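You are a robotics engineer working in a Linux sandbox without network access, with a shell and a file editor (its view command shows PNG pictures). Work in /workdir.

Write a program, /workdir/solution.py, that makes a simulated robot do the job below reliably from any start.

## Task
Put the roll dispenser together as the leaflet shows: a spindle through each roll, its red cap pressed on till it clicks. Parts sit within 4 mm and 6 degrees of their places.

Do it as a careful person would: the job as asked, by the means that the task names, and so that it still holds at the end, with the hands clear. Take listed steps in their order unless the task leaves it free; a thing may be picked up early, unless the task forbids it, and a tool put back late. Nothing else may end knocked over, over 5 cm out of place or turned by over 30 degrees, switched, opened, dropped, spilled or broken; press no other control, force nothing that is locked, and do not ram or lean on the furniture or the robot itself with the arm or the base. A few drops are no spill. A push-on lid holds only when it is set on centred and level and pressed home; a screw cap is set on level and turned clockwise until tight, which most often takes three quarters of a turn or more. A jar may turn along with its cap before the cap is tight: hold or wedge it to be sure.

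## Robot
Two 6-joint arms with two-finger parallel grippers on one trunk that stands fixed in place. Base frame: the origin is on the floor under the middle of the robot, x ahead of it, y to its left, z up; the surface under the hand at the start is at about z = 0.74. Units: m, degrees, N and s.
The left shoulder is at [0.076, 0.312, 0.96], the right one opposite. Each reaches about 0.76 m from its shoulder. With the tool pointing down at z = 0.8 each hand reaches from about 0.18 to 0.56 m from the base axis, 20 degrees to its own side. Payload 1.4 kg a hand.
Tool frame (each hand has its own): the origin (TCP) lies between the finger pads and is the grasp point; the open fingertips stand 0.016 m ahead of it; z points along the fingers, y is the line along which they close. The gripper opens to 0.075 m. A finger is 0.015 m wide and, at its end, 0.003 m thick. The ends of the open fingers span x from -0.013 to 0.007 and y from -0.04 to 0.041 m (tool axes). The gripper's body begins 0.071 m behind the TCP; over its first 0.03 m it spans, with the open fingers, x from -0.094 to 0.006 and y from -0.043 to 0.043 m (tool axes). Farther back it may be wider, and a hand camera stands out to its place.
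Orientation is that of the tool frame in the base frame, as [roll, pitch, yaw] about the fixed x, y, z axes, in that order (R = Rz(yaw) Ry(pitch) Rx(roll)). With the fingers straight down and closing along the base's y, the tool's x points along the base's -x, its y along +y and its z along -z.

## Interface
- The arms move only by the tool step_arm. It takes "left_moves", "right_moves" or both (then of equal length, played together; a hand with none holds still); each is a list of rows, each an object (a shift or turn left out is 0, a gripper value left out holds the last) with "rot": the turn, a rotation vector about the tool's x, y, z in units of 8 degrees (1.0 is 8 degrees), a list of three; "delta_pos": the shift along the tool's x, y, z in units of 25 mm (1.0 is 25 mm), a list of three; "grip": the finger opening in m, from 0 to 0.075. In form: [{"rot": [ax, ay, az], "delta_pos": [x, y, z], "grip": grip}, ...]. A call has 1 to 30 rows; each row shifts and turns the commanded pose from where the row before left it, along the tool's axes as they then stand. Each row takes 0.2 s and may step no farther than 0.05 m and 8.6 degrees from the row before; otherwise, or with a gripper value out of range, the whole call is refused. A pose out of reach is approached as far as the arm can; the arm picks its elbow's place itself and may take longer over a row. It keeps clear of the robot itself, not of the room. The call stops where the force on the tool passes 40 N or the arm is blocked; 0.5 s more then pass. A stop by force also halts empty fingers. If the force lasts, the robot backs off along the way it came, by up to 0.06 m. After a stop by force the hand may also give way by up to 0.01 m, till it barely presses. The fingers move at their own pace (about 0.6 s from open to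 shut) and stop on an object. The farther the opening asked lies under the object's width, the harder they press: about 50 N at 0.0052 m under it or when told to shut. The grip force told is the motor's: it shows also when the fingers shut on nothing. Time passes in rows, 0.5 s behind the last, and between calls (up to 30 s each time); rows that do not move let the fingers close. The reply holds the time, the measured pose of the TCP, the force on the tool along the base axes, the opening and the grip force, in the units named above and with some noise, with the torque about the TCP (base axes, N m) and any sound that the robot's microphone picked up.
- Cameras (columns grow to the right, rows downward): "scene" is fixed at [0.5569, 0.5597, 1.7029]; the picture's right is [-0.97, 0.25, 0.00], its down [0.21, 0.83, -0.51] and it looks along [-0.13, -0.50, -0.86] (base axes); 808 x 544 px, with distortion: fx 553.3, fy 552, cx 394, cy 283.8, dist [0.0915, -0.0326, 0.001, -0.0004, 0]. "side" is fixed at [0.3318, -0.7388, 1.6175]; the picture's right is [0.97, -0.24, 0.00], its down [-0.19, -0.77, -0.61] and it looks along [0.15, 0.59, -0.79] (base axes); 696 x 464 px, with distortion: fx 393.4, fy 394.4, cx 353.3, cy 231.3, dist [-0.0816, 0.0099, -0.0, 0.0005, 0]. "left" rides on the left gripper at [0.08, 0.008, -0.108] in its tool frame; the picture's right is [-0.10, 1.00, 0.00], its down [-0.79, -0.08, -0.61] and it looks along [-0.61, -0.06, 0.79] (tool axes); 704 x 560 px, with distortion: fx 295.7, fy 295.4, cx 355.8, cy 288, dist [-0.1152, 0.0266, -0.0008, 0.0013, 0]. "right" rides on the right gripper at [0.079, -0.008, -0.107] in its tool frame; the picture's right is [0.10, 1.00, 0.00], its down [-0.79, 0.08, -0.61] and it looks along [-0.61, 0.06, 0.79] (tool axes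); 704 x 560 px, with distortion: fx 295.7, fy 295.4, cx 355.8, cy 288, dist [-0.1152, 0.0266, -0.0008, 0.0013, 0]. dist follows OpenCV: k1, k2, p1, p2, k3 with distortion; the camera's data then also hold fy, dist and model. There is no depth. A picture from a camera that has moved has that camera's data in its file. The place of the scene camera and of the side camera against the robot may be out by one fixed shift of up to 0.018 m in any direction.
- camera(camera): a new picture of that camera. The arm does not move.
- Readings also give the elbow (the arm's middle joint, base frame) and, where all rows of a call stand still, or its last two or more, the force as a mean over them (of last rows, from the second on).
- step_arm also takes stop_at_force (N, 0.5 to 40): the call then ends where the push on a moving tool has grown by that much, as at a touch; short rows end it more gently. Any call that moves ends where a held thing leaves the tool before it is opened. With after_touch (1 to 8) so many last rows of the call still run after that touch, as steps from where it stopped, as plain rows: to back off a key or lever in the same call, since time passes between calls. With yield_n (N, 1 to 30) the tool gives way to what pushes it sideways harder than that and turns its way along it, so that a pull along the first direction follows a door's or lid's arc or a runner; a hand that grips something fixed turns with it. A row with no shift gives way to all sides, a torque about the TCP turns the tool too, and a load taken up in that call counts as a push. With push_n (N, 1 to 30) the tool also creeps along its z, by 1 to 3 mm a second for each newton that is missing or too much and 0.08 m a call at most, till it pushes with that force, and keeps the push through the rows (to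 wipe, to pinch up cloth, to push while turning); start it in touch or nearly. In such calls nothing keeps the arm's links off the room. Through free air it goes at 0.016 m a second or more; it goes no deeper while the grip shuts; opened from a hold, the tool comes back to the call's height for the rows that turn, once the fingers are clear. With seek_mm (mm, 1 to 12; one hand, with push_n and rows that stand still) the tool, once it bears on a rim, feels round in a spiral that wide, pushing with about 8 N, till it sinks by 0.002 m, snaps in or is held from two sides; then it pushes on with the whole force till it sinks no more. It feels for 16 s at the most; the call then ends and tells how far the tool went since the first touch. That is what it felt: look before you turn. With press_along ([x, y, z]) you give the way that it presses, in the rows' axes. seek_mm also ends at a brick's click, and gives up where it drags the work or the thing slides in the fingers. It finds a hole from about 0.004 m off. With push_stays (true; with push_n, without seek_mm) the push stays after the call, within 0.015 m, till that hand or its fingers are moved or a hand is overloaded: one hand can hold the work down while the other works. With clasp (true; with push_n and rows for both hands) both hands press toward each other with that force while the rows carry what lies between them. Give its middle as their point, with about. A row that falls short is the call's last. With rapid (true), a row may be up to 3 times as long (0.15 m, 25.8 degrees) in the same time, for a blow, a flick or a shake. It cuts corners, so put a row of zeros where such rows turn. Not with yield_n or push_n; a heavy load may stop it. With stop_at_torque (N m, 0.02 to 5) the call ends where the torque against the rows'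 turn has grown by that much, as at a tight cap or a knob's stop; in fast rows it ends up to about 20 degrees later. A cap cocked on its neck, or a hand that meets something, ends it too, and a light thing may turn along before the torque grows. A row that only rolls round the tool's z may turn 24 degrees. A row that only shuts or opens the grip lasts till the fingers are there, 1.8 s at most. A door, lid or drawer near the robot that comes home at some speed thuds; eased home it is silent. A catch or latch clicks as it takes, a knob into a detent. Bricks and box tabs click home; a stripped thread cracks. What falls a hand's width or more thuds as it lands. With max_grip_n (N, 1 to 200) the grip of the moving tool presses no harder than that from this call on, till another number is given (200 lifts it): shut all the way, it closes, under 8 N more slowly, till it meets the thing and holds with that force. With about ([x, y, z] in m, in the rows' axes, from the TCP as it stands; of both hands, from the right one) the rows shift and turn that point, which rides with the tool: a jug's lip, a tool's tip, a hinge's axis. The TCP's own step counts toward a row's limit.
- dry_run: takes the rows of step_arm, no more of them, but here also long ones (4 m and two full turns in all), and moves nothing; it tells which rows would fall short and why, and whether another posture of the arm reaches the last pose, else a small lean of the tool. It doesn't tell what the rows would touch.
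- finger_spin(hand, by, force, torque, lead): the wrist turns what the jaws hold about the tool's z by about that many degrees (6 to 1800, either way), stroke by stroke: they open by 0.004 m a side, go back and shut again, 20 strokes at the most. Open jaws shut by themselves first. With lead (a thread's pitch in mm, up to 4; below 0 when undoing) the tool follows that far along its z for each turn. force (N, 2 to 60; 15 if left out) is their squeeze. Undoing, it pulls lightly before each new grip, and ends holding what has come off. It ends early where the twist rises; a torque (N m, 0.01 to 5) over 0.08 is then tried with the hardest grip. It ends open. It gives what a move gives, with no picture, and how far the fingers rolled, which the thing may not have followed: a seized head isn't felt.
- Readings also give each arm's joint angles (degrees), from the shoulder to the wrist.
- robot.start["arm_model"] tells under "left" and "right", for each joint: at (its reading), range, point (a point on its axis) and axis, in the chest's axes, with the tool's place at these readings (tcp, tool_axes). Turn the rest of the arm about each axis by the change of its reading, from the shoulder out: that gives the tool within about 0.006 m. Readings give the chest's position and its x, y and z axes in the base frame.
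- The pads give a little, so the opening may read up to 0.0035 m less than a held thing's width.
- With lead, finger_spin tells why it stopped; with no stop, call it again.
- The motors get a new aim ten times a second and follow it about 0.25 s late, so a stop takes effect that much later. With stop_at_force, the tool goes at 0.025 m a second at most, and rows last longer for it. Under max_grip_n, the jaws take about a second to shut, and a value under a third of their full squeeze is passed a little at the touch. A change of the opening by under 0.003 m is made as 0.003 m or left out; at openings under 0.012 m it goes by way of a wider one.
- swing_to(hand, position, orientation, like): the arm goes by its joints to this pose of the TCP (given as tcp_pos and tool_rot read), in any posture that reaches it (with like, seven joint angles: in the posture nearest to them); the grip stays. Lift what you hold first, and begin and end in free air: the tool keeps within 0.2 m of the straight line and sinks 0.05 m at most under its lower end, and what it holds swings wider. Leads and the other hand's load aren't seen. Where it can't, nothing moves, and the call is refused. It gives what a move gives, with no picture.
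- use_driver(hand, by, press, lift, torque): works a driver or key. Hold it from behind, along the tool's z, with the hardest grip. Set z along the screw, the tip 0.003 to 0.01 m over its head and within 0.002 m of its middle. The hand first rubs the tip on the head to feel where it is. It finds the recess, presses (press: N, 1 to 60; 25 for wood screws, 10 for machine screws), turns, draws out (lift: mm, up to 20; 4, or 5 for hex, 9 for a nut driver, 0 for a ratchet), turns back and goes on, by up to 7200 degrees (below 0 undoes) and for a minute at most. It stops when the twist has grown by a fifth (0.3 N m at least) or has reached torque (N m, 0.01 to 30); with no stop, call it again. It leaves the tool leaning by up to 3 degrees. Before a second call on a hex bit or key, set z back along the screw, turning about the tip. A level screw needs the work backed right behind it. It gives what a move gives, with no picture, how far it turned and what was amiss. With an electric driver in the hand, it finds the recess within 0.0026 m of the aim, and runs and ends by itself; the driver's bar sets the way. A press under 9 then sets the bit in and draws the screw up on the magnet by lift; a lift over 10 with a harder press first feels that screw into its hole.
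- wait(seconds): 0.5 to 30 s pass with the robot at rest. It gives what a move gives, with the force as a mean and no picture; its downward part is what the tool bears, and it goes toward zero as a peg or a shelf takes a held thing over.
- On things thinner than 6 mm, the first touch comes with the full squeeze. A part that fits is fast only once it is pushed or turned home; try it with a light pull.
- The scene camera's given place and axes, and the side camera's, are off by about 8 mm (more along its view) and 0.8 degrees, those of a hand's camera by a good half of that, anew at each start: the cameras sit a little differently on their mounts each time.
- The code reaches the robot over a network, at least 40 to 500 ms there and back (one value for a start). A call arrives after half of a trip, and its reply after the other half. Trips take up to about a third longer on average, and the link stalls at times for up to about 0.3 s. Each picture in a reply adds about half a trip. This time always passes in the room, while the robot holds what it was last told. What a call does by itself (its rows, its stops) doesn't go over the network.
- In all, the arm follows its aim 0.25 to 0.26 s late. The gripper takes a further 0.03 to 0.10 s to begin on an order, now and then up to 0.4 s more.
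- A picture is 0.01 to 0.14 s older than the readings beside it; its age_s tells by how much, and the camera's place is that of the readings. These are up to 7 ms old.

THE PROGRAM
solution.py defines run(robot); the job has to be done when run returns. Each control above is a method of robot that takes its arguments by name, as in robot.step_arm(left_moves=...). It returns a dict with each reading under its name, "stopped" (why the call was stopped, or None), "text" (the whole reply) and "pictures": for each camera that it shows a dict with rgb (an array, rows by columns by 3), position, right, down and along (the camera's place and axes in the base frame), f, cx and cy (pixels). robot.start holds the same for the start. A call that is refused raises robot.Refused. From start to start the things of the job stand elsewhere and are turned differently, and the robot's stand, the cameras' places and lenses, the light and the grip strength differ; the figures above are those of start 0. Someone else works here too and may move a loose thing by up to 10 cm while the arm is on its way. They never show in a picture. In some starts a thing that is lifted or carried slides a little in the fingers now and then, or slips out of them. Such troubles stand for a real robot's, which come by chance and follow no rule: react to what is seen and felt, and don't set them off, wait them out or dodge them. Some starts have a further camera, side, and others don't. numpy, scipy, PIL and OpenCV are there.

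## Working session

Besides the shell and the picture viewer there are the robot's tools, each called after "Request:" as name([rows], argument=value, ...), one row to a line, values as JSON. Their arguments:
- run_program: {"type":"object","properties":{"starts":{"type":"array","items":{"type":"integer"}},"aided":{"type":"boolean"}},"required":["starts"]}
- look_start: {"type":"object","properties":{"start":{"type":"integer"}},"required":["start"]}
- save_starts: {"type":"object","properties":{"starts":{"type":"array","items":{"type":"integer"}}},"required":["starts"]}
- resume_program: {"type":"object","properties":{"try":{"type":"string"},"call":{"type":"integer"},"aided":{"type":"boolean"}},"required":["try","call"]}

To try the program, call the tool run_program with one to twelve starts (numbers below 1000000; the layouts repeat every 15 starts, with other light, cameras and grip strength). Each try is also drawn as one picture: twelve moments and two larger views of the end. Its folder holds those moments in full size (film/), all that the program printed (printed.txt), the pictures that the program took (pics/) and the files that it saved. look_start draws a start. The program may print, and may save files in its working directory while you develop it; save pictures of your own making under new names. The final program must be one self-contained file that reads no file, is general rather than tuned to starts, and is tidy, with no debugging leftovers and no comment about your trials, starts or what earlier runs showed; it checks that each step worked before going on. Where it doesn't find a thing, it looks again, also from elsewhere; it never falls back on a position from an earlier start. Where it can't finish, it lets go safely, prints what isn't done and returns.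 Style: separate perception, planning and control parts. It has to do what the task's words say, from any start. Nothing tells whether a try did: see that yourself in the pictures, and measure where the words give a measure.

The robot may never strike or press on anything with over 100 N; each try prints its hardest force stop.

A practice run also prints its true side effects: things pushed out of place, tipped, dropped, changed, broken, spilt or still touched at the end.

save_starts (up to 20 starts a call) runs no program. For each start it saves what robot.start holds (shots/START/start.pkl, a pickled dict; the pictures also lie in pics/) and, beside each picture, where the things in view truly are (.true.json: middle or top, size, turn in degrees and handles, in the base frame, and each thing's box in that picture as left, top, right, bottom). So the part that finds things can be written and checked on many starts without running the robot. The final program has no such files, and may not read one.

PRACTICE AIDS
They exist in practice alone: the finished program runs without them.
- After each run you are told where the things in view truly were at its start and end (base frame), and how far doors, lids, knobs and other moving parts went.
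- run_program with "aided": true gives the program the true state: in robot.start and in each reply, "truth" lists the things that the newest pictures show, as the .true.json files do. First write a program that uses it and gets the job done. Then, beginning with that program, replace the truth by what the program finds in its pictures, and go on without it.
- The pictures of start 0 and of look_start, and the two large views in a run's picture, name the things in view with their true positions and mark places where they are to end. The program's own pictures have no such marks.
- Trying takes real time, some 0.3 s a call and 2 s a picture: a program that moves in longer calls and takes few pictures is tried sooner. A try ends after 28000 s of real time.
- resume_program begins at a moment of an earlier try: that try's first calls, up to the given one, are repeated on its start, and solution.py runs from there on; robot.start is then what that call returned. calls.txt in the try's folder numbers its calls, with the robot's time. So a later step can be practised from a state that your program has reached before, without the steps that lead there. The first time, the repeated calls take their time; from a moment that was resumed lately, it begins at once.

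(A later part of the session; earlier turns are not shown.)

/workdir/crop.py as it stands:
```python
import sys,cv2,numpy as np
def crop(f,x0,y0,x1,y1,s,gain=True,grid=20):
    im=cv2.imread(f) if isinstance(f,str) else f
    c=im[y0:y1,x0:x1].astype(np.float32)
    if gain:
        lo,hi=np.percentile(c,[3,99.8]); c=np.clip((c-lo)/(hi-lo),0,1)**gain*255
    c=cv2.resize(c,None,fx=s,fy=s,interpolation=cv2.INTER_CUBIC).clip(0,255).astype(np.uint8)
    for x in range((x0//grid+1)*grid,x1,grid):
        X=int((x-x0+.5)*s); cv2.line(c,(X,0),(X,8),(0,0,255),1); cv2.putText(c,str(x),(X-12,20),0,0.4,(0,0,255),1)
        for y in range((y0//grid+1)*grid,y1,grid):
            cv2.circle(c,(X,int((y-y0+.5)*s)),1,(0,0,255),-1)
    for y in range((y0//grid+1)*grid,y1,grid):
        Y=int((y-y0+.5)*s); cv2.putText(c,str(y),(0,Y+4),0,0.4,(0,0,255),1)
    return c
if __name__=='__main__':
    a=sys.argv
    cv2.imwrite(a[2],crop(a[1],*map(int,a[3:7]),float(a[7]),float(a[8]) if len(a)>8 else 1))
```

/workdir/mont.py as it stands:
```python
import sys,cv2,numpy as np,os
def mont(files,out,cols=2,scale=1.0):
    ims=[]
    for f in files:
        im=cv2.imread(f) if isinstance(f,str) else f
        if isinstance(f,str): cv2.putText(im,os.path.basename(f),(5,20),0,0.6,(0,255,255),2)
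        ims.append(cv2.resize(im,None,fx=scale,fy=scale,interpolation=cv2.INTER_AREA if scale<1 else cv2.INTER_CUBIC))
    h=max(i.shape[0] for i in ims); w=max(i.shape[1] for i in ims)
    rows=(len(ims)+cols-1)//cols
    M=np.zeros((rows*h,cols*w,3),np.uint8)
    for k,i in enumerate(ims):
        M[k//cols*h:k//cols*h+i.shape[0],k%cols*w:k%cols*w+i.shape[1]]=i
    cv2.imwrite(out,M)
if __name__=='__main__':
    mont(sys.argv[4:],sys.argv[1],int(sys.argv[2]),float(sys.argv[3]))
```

```bash
mkdir -p /workdir/src; cd /workdir/src; cat > a_geom.py <<'EOF'
"""Assembles the roll dispenser: three rolls, three spindles, three caps and the guide bar.

The file has five parts: geometry, the robot's kinematics, perception, planning and control.
Lengths are in metres and angles in radians; poses are 4 x 4 matrices in the base frame.
"""
import itertools

import cv2
import numpy as np
from scipy import ndimage
from scipy.spatial import ConvexHull
from scipy.spatial.transform import Rotation

# ======================================================================================
# Geometry
# ======================================================================================
MM = 0.001
DEG = np.pi / 180
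EX, EY, EZ = np.eye(3)


def unit(v):
    v = np.asarray(v, float)
    return v / np.maximum(np.linalg.norm(v, axis=-1, keepdims=True), 1e-12)


def turn(vector):
    """Rotation matrix of a rotation vector."""
    return cv2.Rodrigues(np.asarray(vector, float))[0]


def turn_vector(R):
    return Rotation.from_matrix(R).as_rotvec()


def pose(p=(0, 0, 0), R=None):
    T = np.eye(4)
    T[:3, 3] = p
    if R is not None:
        T[:3, :3] = R
    return T


def flat_pose(x, y, z, yaw):
    return pose((x, y, z), turn(EZ * yaw))


def inverse(T):
    return pose(-T[:3, :3].T @ T[:3, 3], T[:3, :3].T)


def apply(T, points):
    return np.asarray(points) @ T[:3, :3].T + T[:3, 3]


def shifted(T, shift):
    return pose(T[:3, 3] + shift, T[:3, :3])


def nudged(T, twist):
    """T shifted by twist[:3] and turned about its own origin by twist[3:] (outer axes)."""
    return pose(T[:3, 3] + twist[:3], turn(twist[3:]) @ T[:3, :3])


def twist_between(A, B):
    """The twist with nudged(A, twist) == B."""
    return np.r_[B[:3, 3] - A[:3, 3], turn_vector(B[:3, :3] @ A[:3, :3].T)]


def heading(T):
    return np.arctan2(T[1, 0], T[0, 0])


def wrap(angle, period=2 * np.pi):
    return (angle + period / 2) % period - period / 2


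def line_of_poses(A, B, step, angle_step=6 * DEG):
    """Evenly spaced poses from A (left out) to B."""
    twist = twist_between(A, B)
    count = max(1, int(np.ceil(max(np.linalg.norm(twist[:3]) / step, np.linalg.norm(twist[3:]) / angle_step))))
    return [nudged(A, twist * k / count) for k in range(1, count + 1)]


EOF
cat > b_kin.py <<'EOF'
# ======================================================================================
# Kinematics
# ======================================================================================
SIDE = {'left': 1.0, 'right': -1.0}
HANDS = tuple(SIDE)
SHOULDER_OFFSET, UPPER_ARM, FOREARM, WRIST_DROP = 0.02, 0.264, (0.245, 0.06), 0.074
WRIST_IN_TOOL = np.array([-0.044, 0.0, -0.1663])
TOOL_DOWN = np.diag([-1.0, 1.0, -1.0])
JOINT_LOW = np.array([-110, -60, 2, -88, -88, -118]) * DEG
JOINT_HIGH = np.array([110, 118, 175, 88, 88, 118]) * DEG


def shoulder(hand):
    return np.array([0.06, 0.3 * SIDE[hand], 0.96])


def joints_of_reading(hand, angles):
    """Joint angles in a convention that is the same for both arms."""
    a, s = np.radians(angles), SIDE[hand]
    return np.array([-s * a[0], a[1], a[3], a[4], s * (a[5] - np.pi / 2), s * a[6]])


def chain(hand, q):
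    """The tool's pose, and a point on and the direction of each joint's axis."""
    R = turn(EZ * q[0])
    pitch_axis = R[:, 1]
    points = [shoulder(hand), shoulder(hand) + R[:, 0] * SHOULDER_OFFSET]
    R = R @ turn(EY * q[1])
    points.append(points[-1] + R[:, 2] * UPPER_ARM)
    R = R @ turn(EY * (q[2] - np.pi / 2))
    points.append(points[-1] + R[:, 0] * FOREARM[0] + R[:, 2] * FOREARM[1])
    R = R @ turn(EY * (q[3] - np.pi / 2))
    wrist, yaw_axis = points[-1] - R[:, 2] * WRIST_DROP, R[:, 0]
    R = R @ turn(EX * q[4])
    roll_axis = R[:, 2]
    R = R @ turn(EZ * q[5]) @ TOOL_DOWN
    axes = [EZ, pitch_axis, pitch_axis, pitch_axis, yaw_axis, roll_axis]
    return pose(wrist - R @ WRIST_IN_TOOL, R), np.array(points + [wrist, wrist]), np.array(axes)


def forward(hand, q):
    return chain(hand, q)[0]


def solve_joints(hand, T):
    """Joint angles for one pose or a stack of poses, and how far they stay from their limits."""
    T = np.asarray(T)
    R = T[..., :3, :3]
    w = T[..., :3, 3] + R @ WRIST_IN_TOOL - shoulder(hand)
    q1 = np.arctan2(w[..., 1], w[..., 0])
    out = np.stack([np.cos(q1), np.sin(q1), 0 * q1], -1)
    across = np.cross(EZ, out)
    up = -R[..., :, 2]
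    q5 = np.arcsin(np.clip(-(up * across).sum(-1), -1, 1))
    lean = np.arctan2((up * out).sum(-1), up[..., 2])
    yaw_axis = out * np.cos(lean)[..., None] - EZ * np.sin(lean)[..., None]
    q6 = np.arctan2((-R[..., :, 0] * np.cross(up, yaw_axis)).sum(-1), (-R[..., :, 0] * yaw_axis).sum(-1))
    r = np.hypot(w[..., 0], w[..., 1]) - SHOULDER_OFFSET + WRIST_DROP * np.sin(lean)
    z = w[..., 2] + WRIST_DROP * np.cos(lean)
    fore = np.hypot(*FOREARM)
    cosine = (r * r + z * z - UPPER_ARM ** 2 - fore ** 2) / (2 * UPPER_ARM * fore)
    bend = np.arccos(np.clip(cosine, -1, 1))
    q2 = np.arctan2(r, z) - np.arctan2(fore * np.sin(bend), UPPER_ARM + fore * np.cos(bend))
    q3 = bend + np.arctan2(FOREARM[1], FOREARM[0])
    q = np.stack([q1, q2, q3, lean + np.pi - q2 - q3, q5, q6], -1)
    margin = np.minimum(q - JOINT_LOW, JOINT_HIGH - q).min(-1)
    return q, np.where(cosine < 1, np.minimum(margin, (bend - 14 * DEG) / 2), -cosine)


def tool_turn(azimuth=0.0, lean=0.0, spin=0.0):
    """Fingers down, spun about their axis, then leant outward along the given azimuth."""
    return turn(EZ * azimuth) @ turn(EY * -lean) @ turn(EZ * spin) @ TOOL_DOWN


EOF
cd ..; cat > t3.py <<'EOF'
import pickle
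exec(open('src/a_geom.py').read()+open('src/b_kin.py').read())
np.set_printoptions(precision=2,suppress=True,linewidth=160)
log=pickle.load(open('runs/003_start4/log.pkl','rb'))
E=[]
for r in log:
    if 'time' not in r: continue
    for h in HANDS:
        T=pose(r[h+'_tcp_pos'],Rotation.from_euler('xyz',r[h+'_tool_rot'],degrees=True).as_matrix())
        q=joints_of_reading(h,r[h+'_joint angles'])
        q2,m=solve_joints(h,T)
        E.append(np.r_[twist_between(forward(h,q),T)/([MM]*3+[DEG]*3),(q2-q)/DEG])
print(np.abs(E).max(0))
for z in (0.755,0.775,0.87):
  for spin in (0,90,110):
    print(z,spin,end=': ')
    for lean in (0,10,20,30,40,50,60):
        rs=np.arange(0.1,0.9,0.005)
        ok=[r for r in rs if solve_joints('right',pose((0.06+r,-0.3,z),tool_turn(0,lean*DEG,spin*DEG)))[1]>3*DEG]
        print(f'{lean}: {min(ok):.3f}-{max(ok):.3f}',end='  ')
    print()
EOF
python3 t3.py
```

```text
[0.49 0.45 0.49 0.11 0.11 0.11 0.1  0.21 0.52 0.26 0.09 0.1 ]
0.755 0: 0: 0.100-0.480  10: 0.110-0.525  20: 0.155-0.565  30: 0.200-0.605  40: 0.240-0.645  50: 0.275-0.680  60: 0.330-0.710  
0.755 90: 0: 0.105-0.525  10: 0.150-0.565  20: 0.190-0.605  30: 0.235-0.645  40: 0.265-0.680  50: 0.295-0.705  60: 0.385-0.725  
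0.755 110: 0: 0.120-0.540  10: 0.165-0.580  20: 0.210-0.620  30: 0.245-0.655  40: 0.275-0.690  50: 0.315-0.715  60: 0.400-0.730  
0.775 0: 0: 0.100-0.480  10: 0.100-0.520  20: 0.145-0.565  30: 0.190-0.605  40: 0.235-0.645  50: 0.275-0.680  60: 0.305-0.710  
0.775 90: 0: 0.100-0.520  10: 0.140-0.565  20: 0.185-0.605  30: 0.230-0.645  40: 0.270-0.680  50: 0.295-0.705  60: 0.365-0.730  
0.775 110: 0: 0.110-0.535  10: 0.155-0.580  20: 0.205-0.620  30: 0.245-0.655  40: 0.280-0.690  50: 0.300-0.715  60: 0.385-0.735  
0.87 0: 0: 0.100-0.460  10: 0.100-0.500  20: 0.100-0.545  30: 0.135-0.590  40: 0.175-0.630  50: 0.205-0.670  60: 0.280-0.705  
0.87 90: 0: 0.100-0.500  10: 0.100-0.545  20: 0.115-0.590  30: 0.155-0.630  40: 0.100-0.670  50: 0.115-0.705  60: 0.320-0.730  
0.87 110: 0: 0.100-0.515  10: 0.100-0.560  20: 0.130-0.605  30: 0.170-0.645  40: 0.110-0.685  50: 0.290-0.715  60: 0.330-0.740  
```

```bash
cd /workdir; cat > src/x_cal.py <<'EOF'
import pickle, time
def read_pose(r, h):
    return pose(r[h+'_tcp_pos'], Rotation.from_euler('xyz', r[h+'_tool_rot'], degrees=True).as_matrix())
def rows_of(T0, path, grip=None):
    out = []
    for T in path:
        D = inverse(T0) @ T
        row = {'rot': list(turn_vector(D[:3,:3])/DEG/8), 'delta_pos': list(D[:3,3]/0.025)}
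        if grip is not None: row['grip'] = grip
        out.append(row); T0 = T
    return out
def run(robot):
    st = {'r': robot.start}; log = [('start', robot.start)]
    def go(h, T, grip=None, pic=True, tag=''):
        T0 = read_pose(st['r'], h)
        q0 = solve_joints(h, T0)[0]; q1, m = solve_joints(h, T)
        assert m > 2*DEG, (T, m)
        n = 1
        while True:
            path = [forward(h, q0+(q1-q0)*k/n) for k in range(1, n+1)]
            rows = rows_of(T0, path, grip)
            if max(max(np.linalg.norm(r['rot']), np.linalg.norm(r['delta_pos'])/1.8) for r in rows) < 1: break
            n += 1
        for i in range(0, len(rows), 30):
            r = st['r'] = robot.step_arm(**{h+'_moves': rows[i:i+30]})
        e = twist_between(T, read_pose(r, h))/([MM]*3+[DEG]*3)
        print(tag, h, n, r['time'], e.round(1), r[h+'_wrist_force'], r[h+'_width'], r['stopped'], [k for k in r if 'reach' in k])
        if pic:
            r = st['r'] = robot.wait(seconds=0.5)
            print('    after wait', (twist_between(T, read_pose(r, h))/([MM]*3+[DEG]*3)).round(1))
            log.append((h, r, robot.camera(camera=h)['pictures'][h], tag))
    rng = np.random.default_rng(1)
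    centre = np.array([0.553, -0.029, 0.76])
    park = {h: pose((0.25, 0.45*SIDE[h], 0.98), TOOL_DOWN) for h in HANDS}
    for h in HANDS[::-1]:
        poses = []
        while len(poses) < 14:
            p = np.array([rng.uniform(0.3, 0.58), rng.uniform(-0.22, 0.15)*-SIDE[h]-0.03, rng.uniform(0.86, 0.95)])
            R = tool_turn(rng.uniform(-180, 180)*DEG, rng.uniform(0, 45)*DEG, 0)
            R = R @ turn(EZ*rng.uniform(-180, 180)*DEG)
            T = pose(p, R)
            if solve_joints(h, T)[1] < 6*DEG: continue
            cam = apply(T, (0.08, 0, -0.108)); d = R.T @ (centre-cam)
            u, v = d[1]/(d @ [-.61, 0, .79]), (d @ [-.79, 0, -.61])/(d @ [-.61, 0, .79])
            if d @ [-.61, 0, .79] > 0 and abs(u) < .6 and -.7 < v < -.1 and cam[2] > 0.88 and apply(T, (-.1, 0, -.07))[0] < 0.63: poses.append(T)
        poses.sort(key=lambda T: solve_joints(h, T)[0][5])
        grips = [0.075, 0.06, 0.045, 0.03, 0.015, 0.0, 0.075]
        for k, T in enumerate(poses):
            go(h, T, grips[k % 7], tag='rand')
        T = pose((0.42, 0.08*SIDE[h], 0.88), tool_turn(0, 10*DEG))
        go(h, T, 0.075, tag='ref')
        for tw in ([.02, 0, 0, 0, 0, 0], [0, .02, 0, 0, 0, 0], [0, 0, 0, 0, 0, .15]):
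            for s in (1, -1):
                go(h, nudged(T, s*np.array(tw)), pic=False)
                go(h, T, tag='back')
        if h == 'right':
            for k in range(6):
                go(h, nudged(read_pose(st['r'], h), np.array([0, 0.001, 0, 0, 0, 0])), pic=False, tag='small y')
            for k in range(6):
                go(h, nudged(read_pose(st['r'], h), np.array([0, 0, -0.001, 0, 0, 0])), pic=False, tag='small z')
            go(h, pose((0.3, -0.2, 0.95), TOOL_DOWN), pic=False)
    go('left', pose((0.3, 0.25, 0.93), TOOL_DOWN), pic=False)
    go('left', pose((0.33, 0.14, 0.90), tool_turn(-90*DEG, 40*DEG)), tag='see')
    go('right', pose((0.33, -0.08, 0.85), TOOL_DOWN), pic=False)
    log.append(('left', st['r'], robot.camera(camera='left')['pictures']['left'], 'see'))
    go('right', pose((0.33, -0.08, 0.85), tool_turn(90*DEG)), pic=False)
    log.append(('left', st['r'], robot.camera(camera='left')['pictures']['left'], 'see'))
    pickle.dump(log, open('log.pkl', 'wb'))
EOF
cat src/a_geom.py src/b_kin.py src/x_cal.py > solution.py
```

```text
(no output)
```

Request:
run_program(starts=[2])

```text
start 2: the program ran to its end; ended at 149 s after 159 calls; force stops 0; side effects: none; picture: runs/004_start2/film.png
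truly, at the start (base frame, m): dispenser frame middle [0.553, -0.029, 0.769], turned -92.0 degrees; baking paper refill middle [0.525, 0.208, 0.762], turned -81.0 degrees; cling film refill middle [0.623, 0.236, 0.762], turned -83.0 degrees; food bag refill middle [0.371, 0.251, 0.762], turned -165.0 degrees; spindle middle [0.435, -0.303, 0.761], turned -9.0 degrees; spindle middle [0.494, -0.312, 0.761], turned -9.0 degrees; spindle middle [0.554, -0.322, 0.761], turned -9.0 degrees; guide bar middle [0.625, -0.56, 0.751], turned -145.0 degrees; end cap middle [0.426, 0.34, 0.754], turned -4.0 degrees; end cap middle [0.352, 0.467, 0.754], turned 13.0 degrees; end cap middle [0.479, 0.381, 0.754], turned -37.0 degrees; spindle rest middle [0.496, -0.301, 0.752], turned -99.0 degrees
truly, at the end (base frame, m): dispenser frame middle [0.553, -0.029, 0.769], turned -92.0 degrees; baking paper refill middle [0.525, 0.208, 0.762], turned -81.0 degrees; cling film refill middle [0.623, 0.236, 0.762], turned -83.0 degrees; food bag refill middle [0.371, 0.251, 0.762], turned -165.0 degrees; spindle middle [0.435, -0.303, 0.761], turned -9.0 degrees; spindle middle [0.494, -0.312, 0.761], turned -9.0 degrees; spindle middle [0.554, -0.322, 0.761], turned -9.0 degrees; guide bar middle [0.625, -0.56, 0.751], turned -145.0 degrees; end cap middle [0.426, 0.34, 0.754], turned -4.0 degrees; end cap middle [0.352, 0.467, 0.754], turned 13.0 degrees; end cap middle [0.479, 0.381, 0.754], turned -37.0 degrees; spindle rest middle [0.496, -0.301, 0.752], turned -99.0 degrees
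 1.6  0.1  2.1 -0.3  0.2  0.2] [-2.6, 2.2, -0.4] 0.0599 None []
    after wait [ 1.4 -0.1  2.2 -0.2  0.1  0.2]
rand left 3 103.1 [ 0.2  1.7 -1.8  0.5 -0.1  0.3] [1.1, -1.3, -0.7] 0.0448 None []
    after wait [-0.2  1.4 -2.2  0.6 -0.   0.3]
rand left 4 105.7 [-0.2 -0.4  1.1 -0.5 -0.1 -0.1] [1.1, -0.7, 0.1] 0.03 None []
    after wait [-0.2 -0.2  0.9 -0.5 -0.1 -0.1]
rand left 6 108.7 [ 1.9 -1.7  2.8 -0.4 -0.2 -0.2] [-3.7, 3.6, -1.1] 0.0148 None []
    after wait [ 2.  -1.8  3.1 -0.4 -0.2 -0.2]
rand left 8 112.2 [-1.2  0.9 -2.7  0.5  0.1  0.3] [4.1, -1.6, -0.3] 0.0 None []
    after wait [-1.5  1.  -3.1  0.5  0.2  0.2]
rand left 4 114.9 [ 0.6 -1.1  3.3 -0.4 -0.1 -0. ] [-5.1, 2.4, -1.4] 0.0751 None []
    after wait [ 0.6 -1.1  3.5 -0.4 -0.1 -0. ]
ref left 11 119.0 [-2.3  1.1 -1.7 -0.   0.6  0.4] [3.9, -1.8, 0.1] 0.0751 None []
    after wait [-2.2  0.9 -2.  -0.   0.4  0.4]
 left 1 121.0 [ 0.5 -1.3  1.7 -0.2 -0.4  0.1] [-2.6, 2.1, -0.8] 0.0751 None []
back left 1 121.8 [ 0.   2.8 -1.8  0.3  0.5 -0.2] [3.3, -1.1, 0.4] 0.0751 None []
    after wait [-0.2  2.9 -2.   0.3  0.5 -0.3]
 left 1 123.8 [-0.3 -1.2  0.5 -0.1  0.1 -0.1] [3.5, -1.4, 0.1] 0.0751 None []
back left 1 124.6 [ 0.9  0.   1.1 -0.4 -0.6  0.4] [-2.8, 1.6, -0.2] 0.0751 None []
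    after wait [ 1.   0.   1.2 -0.4 -0.6  0.4]
 left 1 126.6 [-0.9  0.  -1.1  0.6  0.4  0.1] [2.5, -1.2, 0.2] 0.0751 None []
back left 1 127.4 [ 1.1  0.7  1.5 -0.2 -0.5 -0.5] [-2.2, 2.0, -0.4] 0.0751 None []
    after wait [ 1.1  0.5  1.5 -0.2 -0.5 -0.5]
 left 1 129.4 [ 0.1 -0.1 -0.7 -0.3  0.  -0.3] [-2.4, 1.5, -0.7] 0.0751 None []
back left 1 130.2 [-1.3 -0.8 -1.9  0.4  0.6  0.5] [3.3, -1.9, 0.9] 0.0751 None []
    after wait [-1.8 -0.4 -2.4  0.4  0.7  0.5]
 left 2 132.4 [ 0.7 -0.6  1.  -0.1 -0.2 -0.3] [-1.6, 0.5, -0.4] 0.0751 None []
back left 2 133.4 [ 0.8  0.4  1.7  0.3 -0.2  0.6] [-3.4, 2.2, -0.1] 0.0751 None []
    after wait [ 1.2  0.9  2.   0.3 -0.3  0.6]
 left 2 135.8 [-0.4  0.5 -0.4 -0.2  0.1  0.2] [0.7, -0.3, 1.2] 0.0751 None []
back left 2 136.8 [ 0.8 -1.6  0.3 -0.2 -0.3 -0.7] [0.1, -0.2, -0.1] 0.0751 None []
    after wait [ 0.7 -1.6  0.3 -0.2 -0.3 -0.8]
 left 6 139.9 [-2.  -1.1 -0.1  0.3  0.3  0.5] [2.6, -0.8, -0.2] 0.0751 None []
see left 13 143.1 [-1.1  1.8  0.1  0.2  0.3  0.4] [3.2, 0.5, 0.5] 0.0751 None []
    after wait [-1.2  1.8 -0.1  0.2  0.3  0.4]
 right 4 145.7 [-3.2  0.2  1.9  0.2  0.2  0.3] [-2.5, -1.4, 0.1] 0.0751 None []
 right 12 148.8 [ 1.8  1.2 -0.9 -0.2  0.3 -0.4] [-0.3, 0.3, 0.1] 0.0751 None []
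```

```bash
cd /workdir; grep -B1 small runs/004_start2/printed.txt | cut -c1-120; cat > t4.py <<'EOF'
import pickle,cv2
from mont import mont
log=pickle.load(open('runs/004_start2/log.pkl','rb'))
ims=[l[2]['rgb'][:,:,::-1].copy() for l in log[1:]]
for i,im in enumerate(ims): cv2.putText(im,str(i+1),(5,30),0,1,(0,255,255),2)
mont([ims[i] for i in (0,2,3,4,5,8,22,24,26,30,-2,-1)],'v/a.png',4,0.68)
EOF
python3 t4.py
```

```text
    after wait [ 0.  -1.5  2.2 -0.4  0.  -0.8]
small y right 1 65.1 [ 0.  -0.2 -0.3  0.   0.   0.1] [-2.0, -1.9, -0.2] 0.0751 None []
small y right 1 65.8 [ 0.1 -0.9  0.   0.   0.   0. ] [-2.7, -1.7, -0.5] 0.0751 None []
small y right 1 66.6 [ 0.   0.  -0.1 -0.  -0.1  0.1] [-1.9, -1.7, -0.8] 0.0751 None []
small y right 1 67.4 [ 0.4  0.4 -0.2 -0.  -0.   0.2] [-1.9, -0.9, -0.2] 0.0751 None []
small y right 1 68.2 [ 0.1  0.   0.4  0.1 -0.1  0. ] [-2.0, -1.6, 0.0] 0.0751 None []
small y right 1 69.0 [ 0.5 -0.2 -0.1 -0.  -0.   0.1] [-2.0, -1.9, 0.4] 0.0751 None []
small z right 1 69.8 [-0.4 -0.1  0.2 -0.1  0.1 -0. ] [0.3, -0.1, 1.3] 0.0751 None []
small z right 1 70.5 [-0.3  0.4 -0.2  0.   0.1 -0. ] [-1.4, -0.7, 1.1] 0.0751 None []
small z right 1 71.3 [-0.2 -0.8  0.  -0.1  0.1 -0. ] [-0.3, 0.9, 0.5] 0.0751 None []
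small z right 1 72.1 [0.  0.2 0.4 0.  0.  0. ] [0.3, -0.1, 1.3] 0.0751 None []
small z right 1 72.9 [-0.8  0.3 -0.1  0.   0.   0. ] [0.8, 0.1, 0.6] 0.0751 None []
small z right 1 73.7 [ 0.5 -0.1  0.2 -0.  -0.1 -0. ] [0.1, 0.3, 0.8] 0.0751 None []
```

View /workdir/v/a.png

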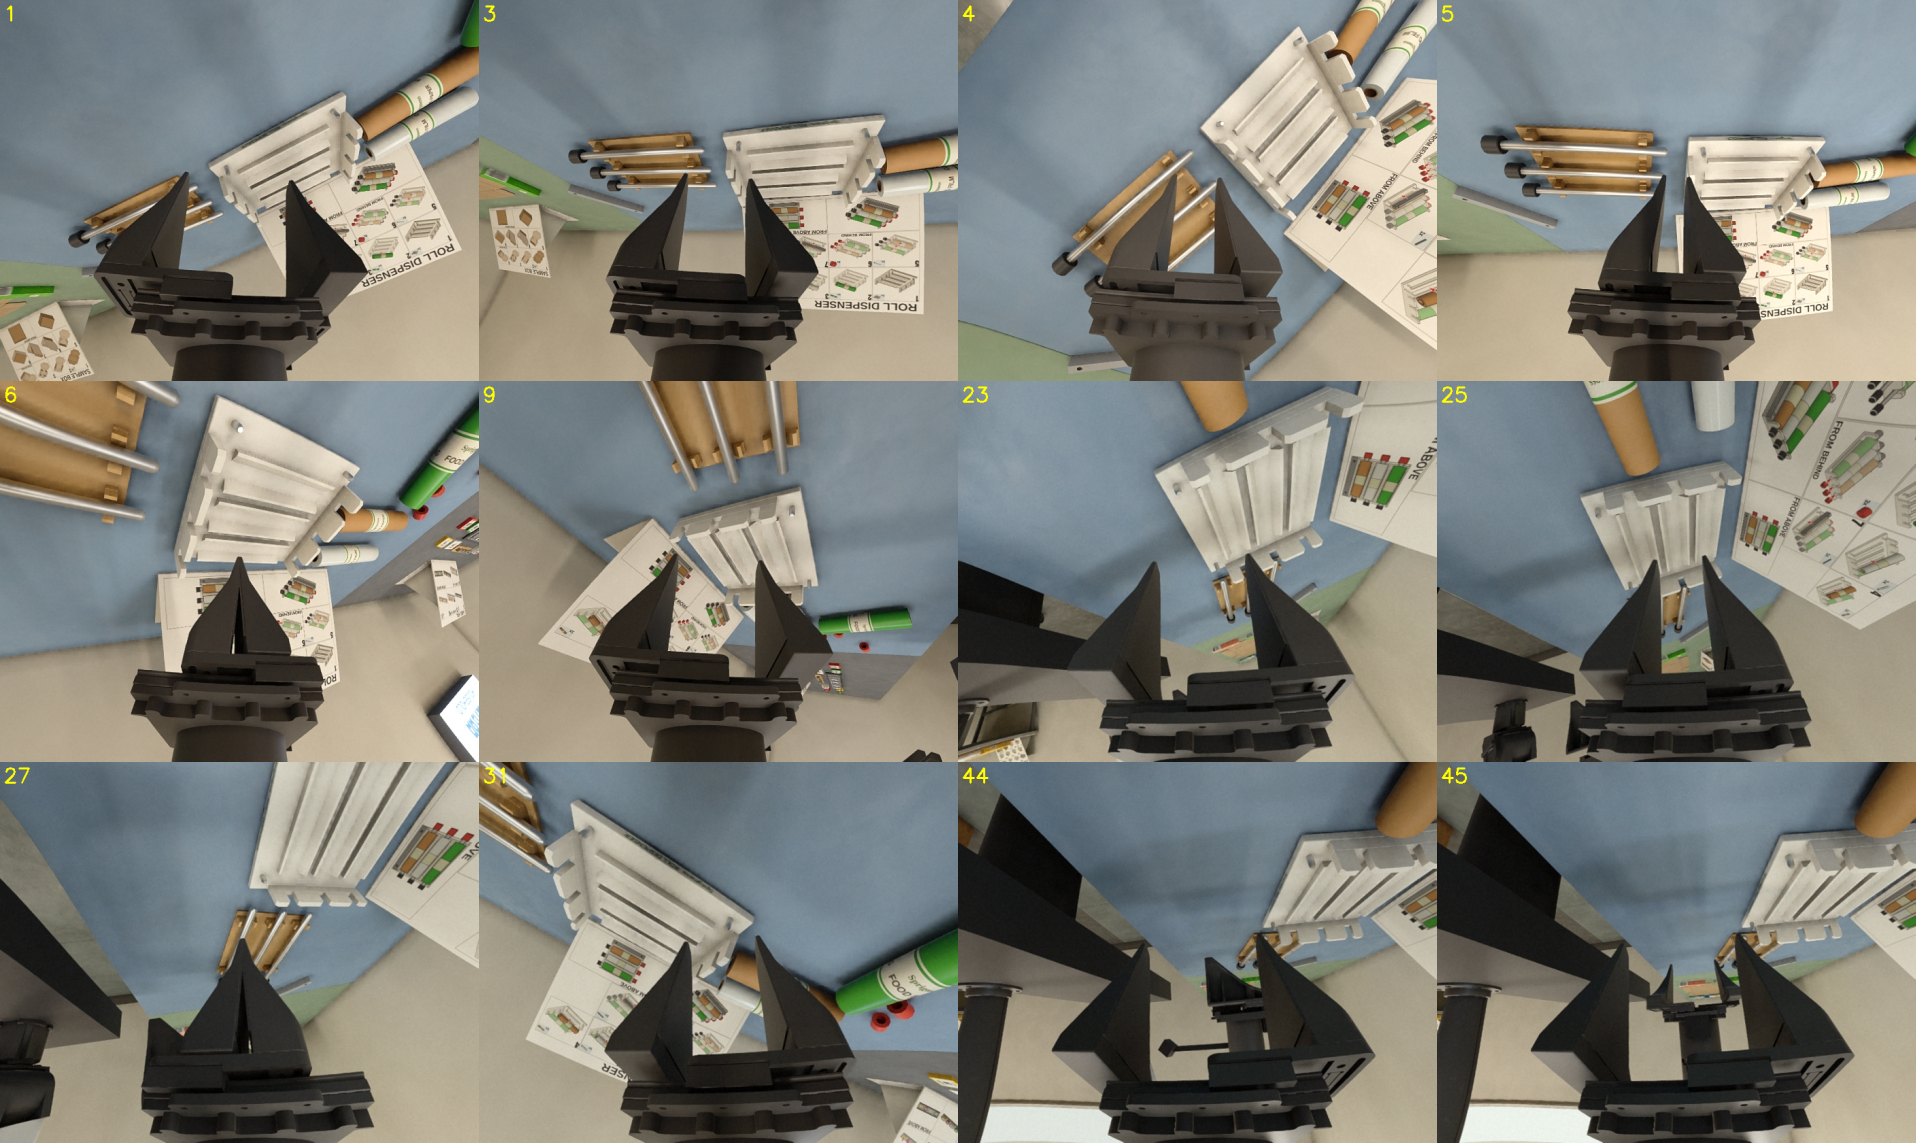

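```bash
cd /workdir; cat > t5.py <<'EOF'
import pickle,cv2,numpy as np
from mont import mont
ims=[]
for i in range(15):
    s=pickle.load(open(f'shots/{i}/start.pkl','rb'))
    for h in ('left','right'):
        im=s['pictures'][h]['rgb']; f=im.astype(float)+1
        m=(f[...,2]>1.2*f[...,0])&(f[...,1]>40)
        med=np.median(f[m],0)
        if h=='left': print()
        print(i,h,med,np.log(med/med[1]).round(2)[[0,2]],np.log(f[m]/f[m][:,1:2]).std(0).round(3)[[0,2]],s['pictures'][h]['f'],end='; ')
        if (i,h) in [(1,'left'),(3,'left'),(3,'right'),(5,'right'),(8,'left'),(9,'left'),(10,'right'),(12,'right'),(13,'left'),(6,'right'),(14,'left'),(11,'right')]:
            im=im[:,:,::-1].copy(); cv2.putText(im,f'{i}{h}',(5,30),0,1,(0,255,255),2); ims.append(im)
mont(ims,'v/a.png',4,0.62)
EOF
python3 t5.py
```

```text
0 left [111. 128. 137.] [-0.14  0.07] [0.046 0.041] 295.7; 0 right [ 84.  97. 103.] [-0.14  0.06] [0.024 0.023] 295.7; 
1 left [130. 154. 170.] [-0.17  0.1 ] [0.042 0.037] 295.7; 1 right [ 96. 116. 133.] [-0.19  0.14] [0.049 0.046] 295.7; 
2 left [135. 156. 171.] [-0.14  0.09] [0.033 0.028] 295.7; 2 right [120. 135. 146.] [-0.12  0.08] [0.04  0.037] 295.7; 
3 left [106. 128. 147.] [-0.19  0.14] [0.048 0.046] 295.7; 3 right [109. 128. 145.] [-0.16  0.12] [0.015 0.015] 295.7; 
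4 left [ 99. 116. 126.] [-0.16  0.08] [0.056 0.05 ] 295.7; 4 right [114. 132. 142.] [-0.15  0.07] [0.046 0.041] 295.7; 
5 left [111. 124. 136.] [-0.11  0.09] [0.031 0.027] 295.7; 5 right [110. 129. 141.] [-0.16  0.09] [0.032 0.029] 295.7; 
6 left [113. 130. 144.] [-0.14  0.1 ] [0.026 0.024] 295.7; 6 right [116. 137. 154.] [-0.17  0.12] [0.014 0.013] 295.7; 
7 left [111. 126. 139.] [-0.13  0.1 ] [0.048 0.042] 295.7; 7 right [ 90. 103. 111.] [-0.13  0.07] [0.029 0.027] 295.7; 
8 left [108. 130. 149.] [-0.19  0.14] [0.06  0.056] 295.7; 8 right [123. 141. 156.] [-0.14  0.1 ] [0.042 0.038] 295.7; 
9 left [127. 145. 156.] [-0.13  0.07] [0.019 0.018] 295.7; 9 right [123. 138. 148.] [-0.12  0.07] [0.007 0.006] 295.7; 
10 left [ 97. 114. 124.] [-0.16  0.08] [0.045 0.041] 295.7; 10 right [ 92. 107. 116.] [-0.15  0.08] [0.032 0.027] 295.7; 
11 left [107. 122. 133.] [-0.13  0.09] [0.04  0.037] 295.7; 11 right [ 93. 103. 112.] [-0.1   0.08] [0.045 0.04 ] 295.7; 
12 left [136. 153. 167.] [-0.12  0.09] [0.015 0.014] 295.7; 12 right [122. 140. 152.] [-0.14  0.08] [0.028 0.023] 295.7; 
13 left [122. 144. 156.] [-0.17  0.08] [0.039 0.033] 295.7; 13 right [128. 154. 169.] [-0.18  0.09] [0.049 0.045] 295.7; 
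14 left [118. 135. 144.] [-0.13  0.06] [0.016 0.016] 295.7; 14 right [132. 152. 162.] [-0.14  0.06] [0.024 0.022] 295.7; 
```

View /workdir/v/a.png

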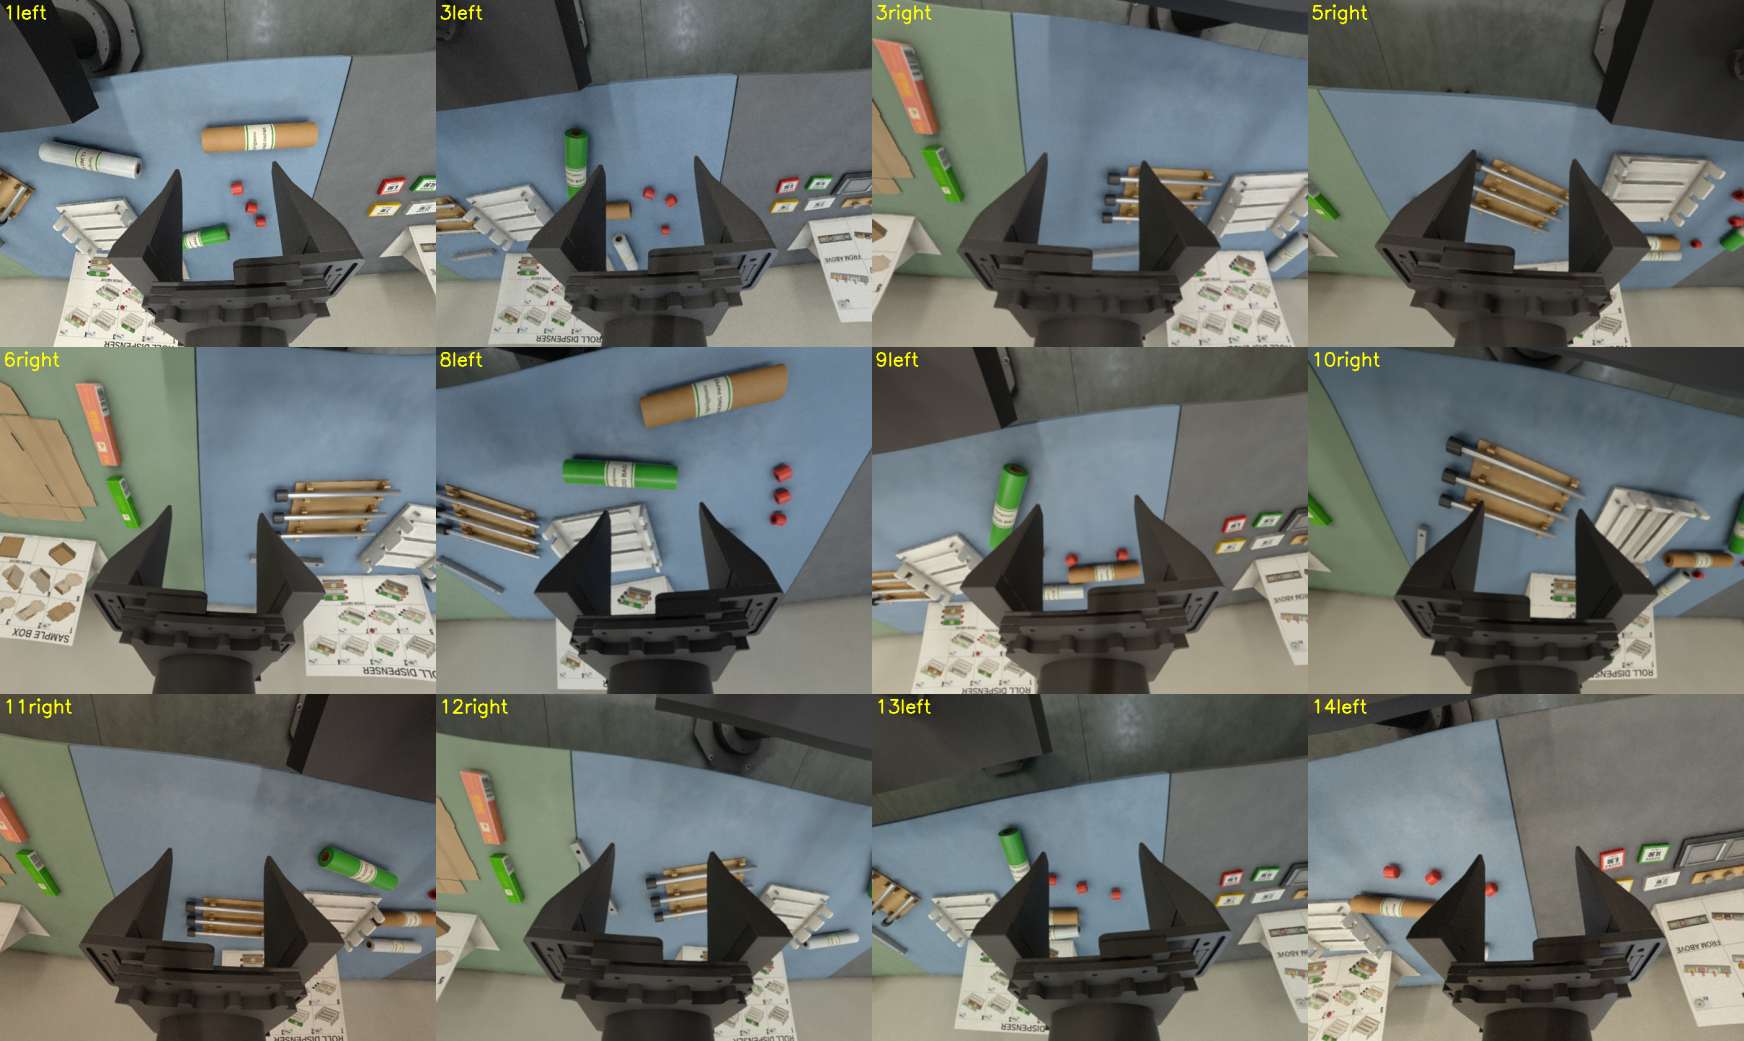

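```bash
cd /workdir; cat > t5.py <<'EOF'
import pickle,cv2,numpy as np
from crop import crop
s=pickle.load(open(f'shots/8/start.pkl','rb'))
im=s['pictures']['left']['rgb']; print(im.dtype,im[60,100],im[100,250],im[200,240],im[90,400],im[200,558],im[500,50],im[290,250],im[330,470])
print(cv2.imread('shots/8/pics/000_left.png')[60,100])
log=pickle.load(open('runs/004_start2/log.pkl','rb'))
a=crop(log[-2][2]['rgb'][:,:,::-1],200,260,480,480,3.2,0.45); b=crop(log[-1][2]['rgb'][:,:,::-1],270,260,480,480,3.2,0.45)
cv2.imwrite('v/a.png',np.hstack([a,b]))
a=crop(log[1][2]['rgb'][:,:,::-1],130,230,570,560,3.2,0.45)
cv2.imwrite('v/b.png',a)
EOF
python3 t5.py
```

```text
uint8 [ 91 112 130] [ 98 117 135] [ 45 125  34] [147 118  81] [157  57  50] [146 147 133] [201 201 193] [27 27 27]
[130 112  91]
```

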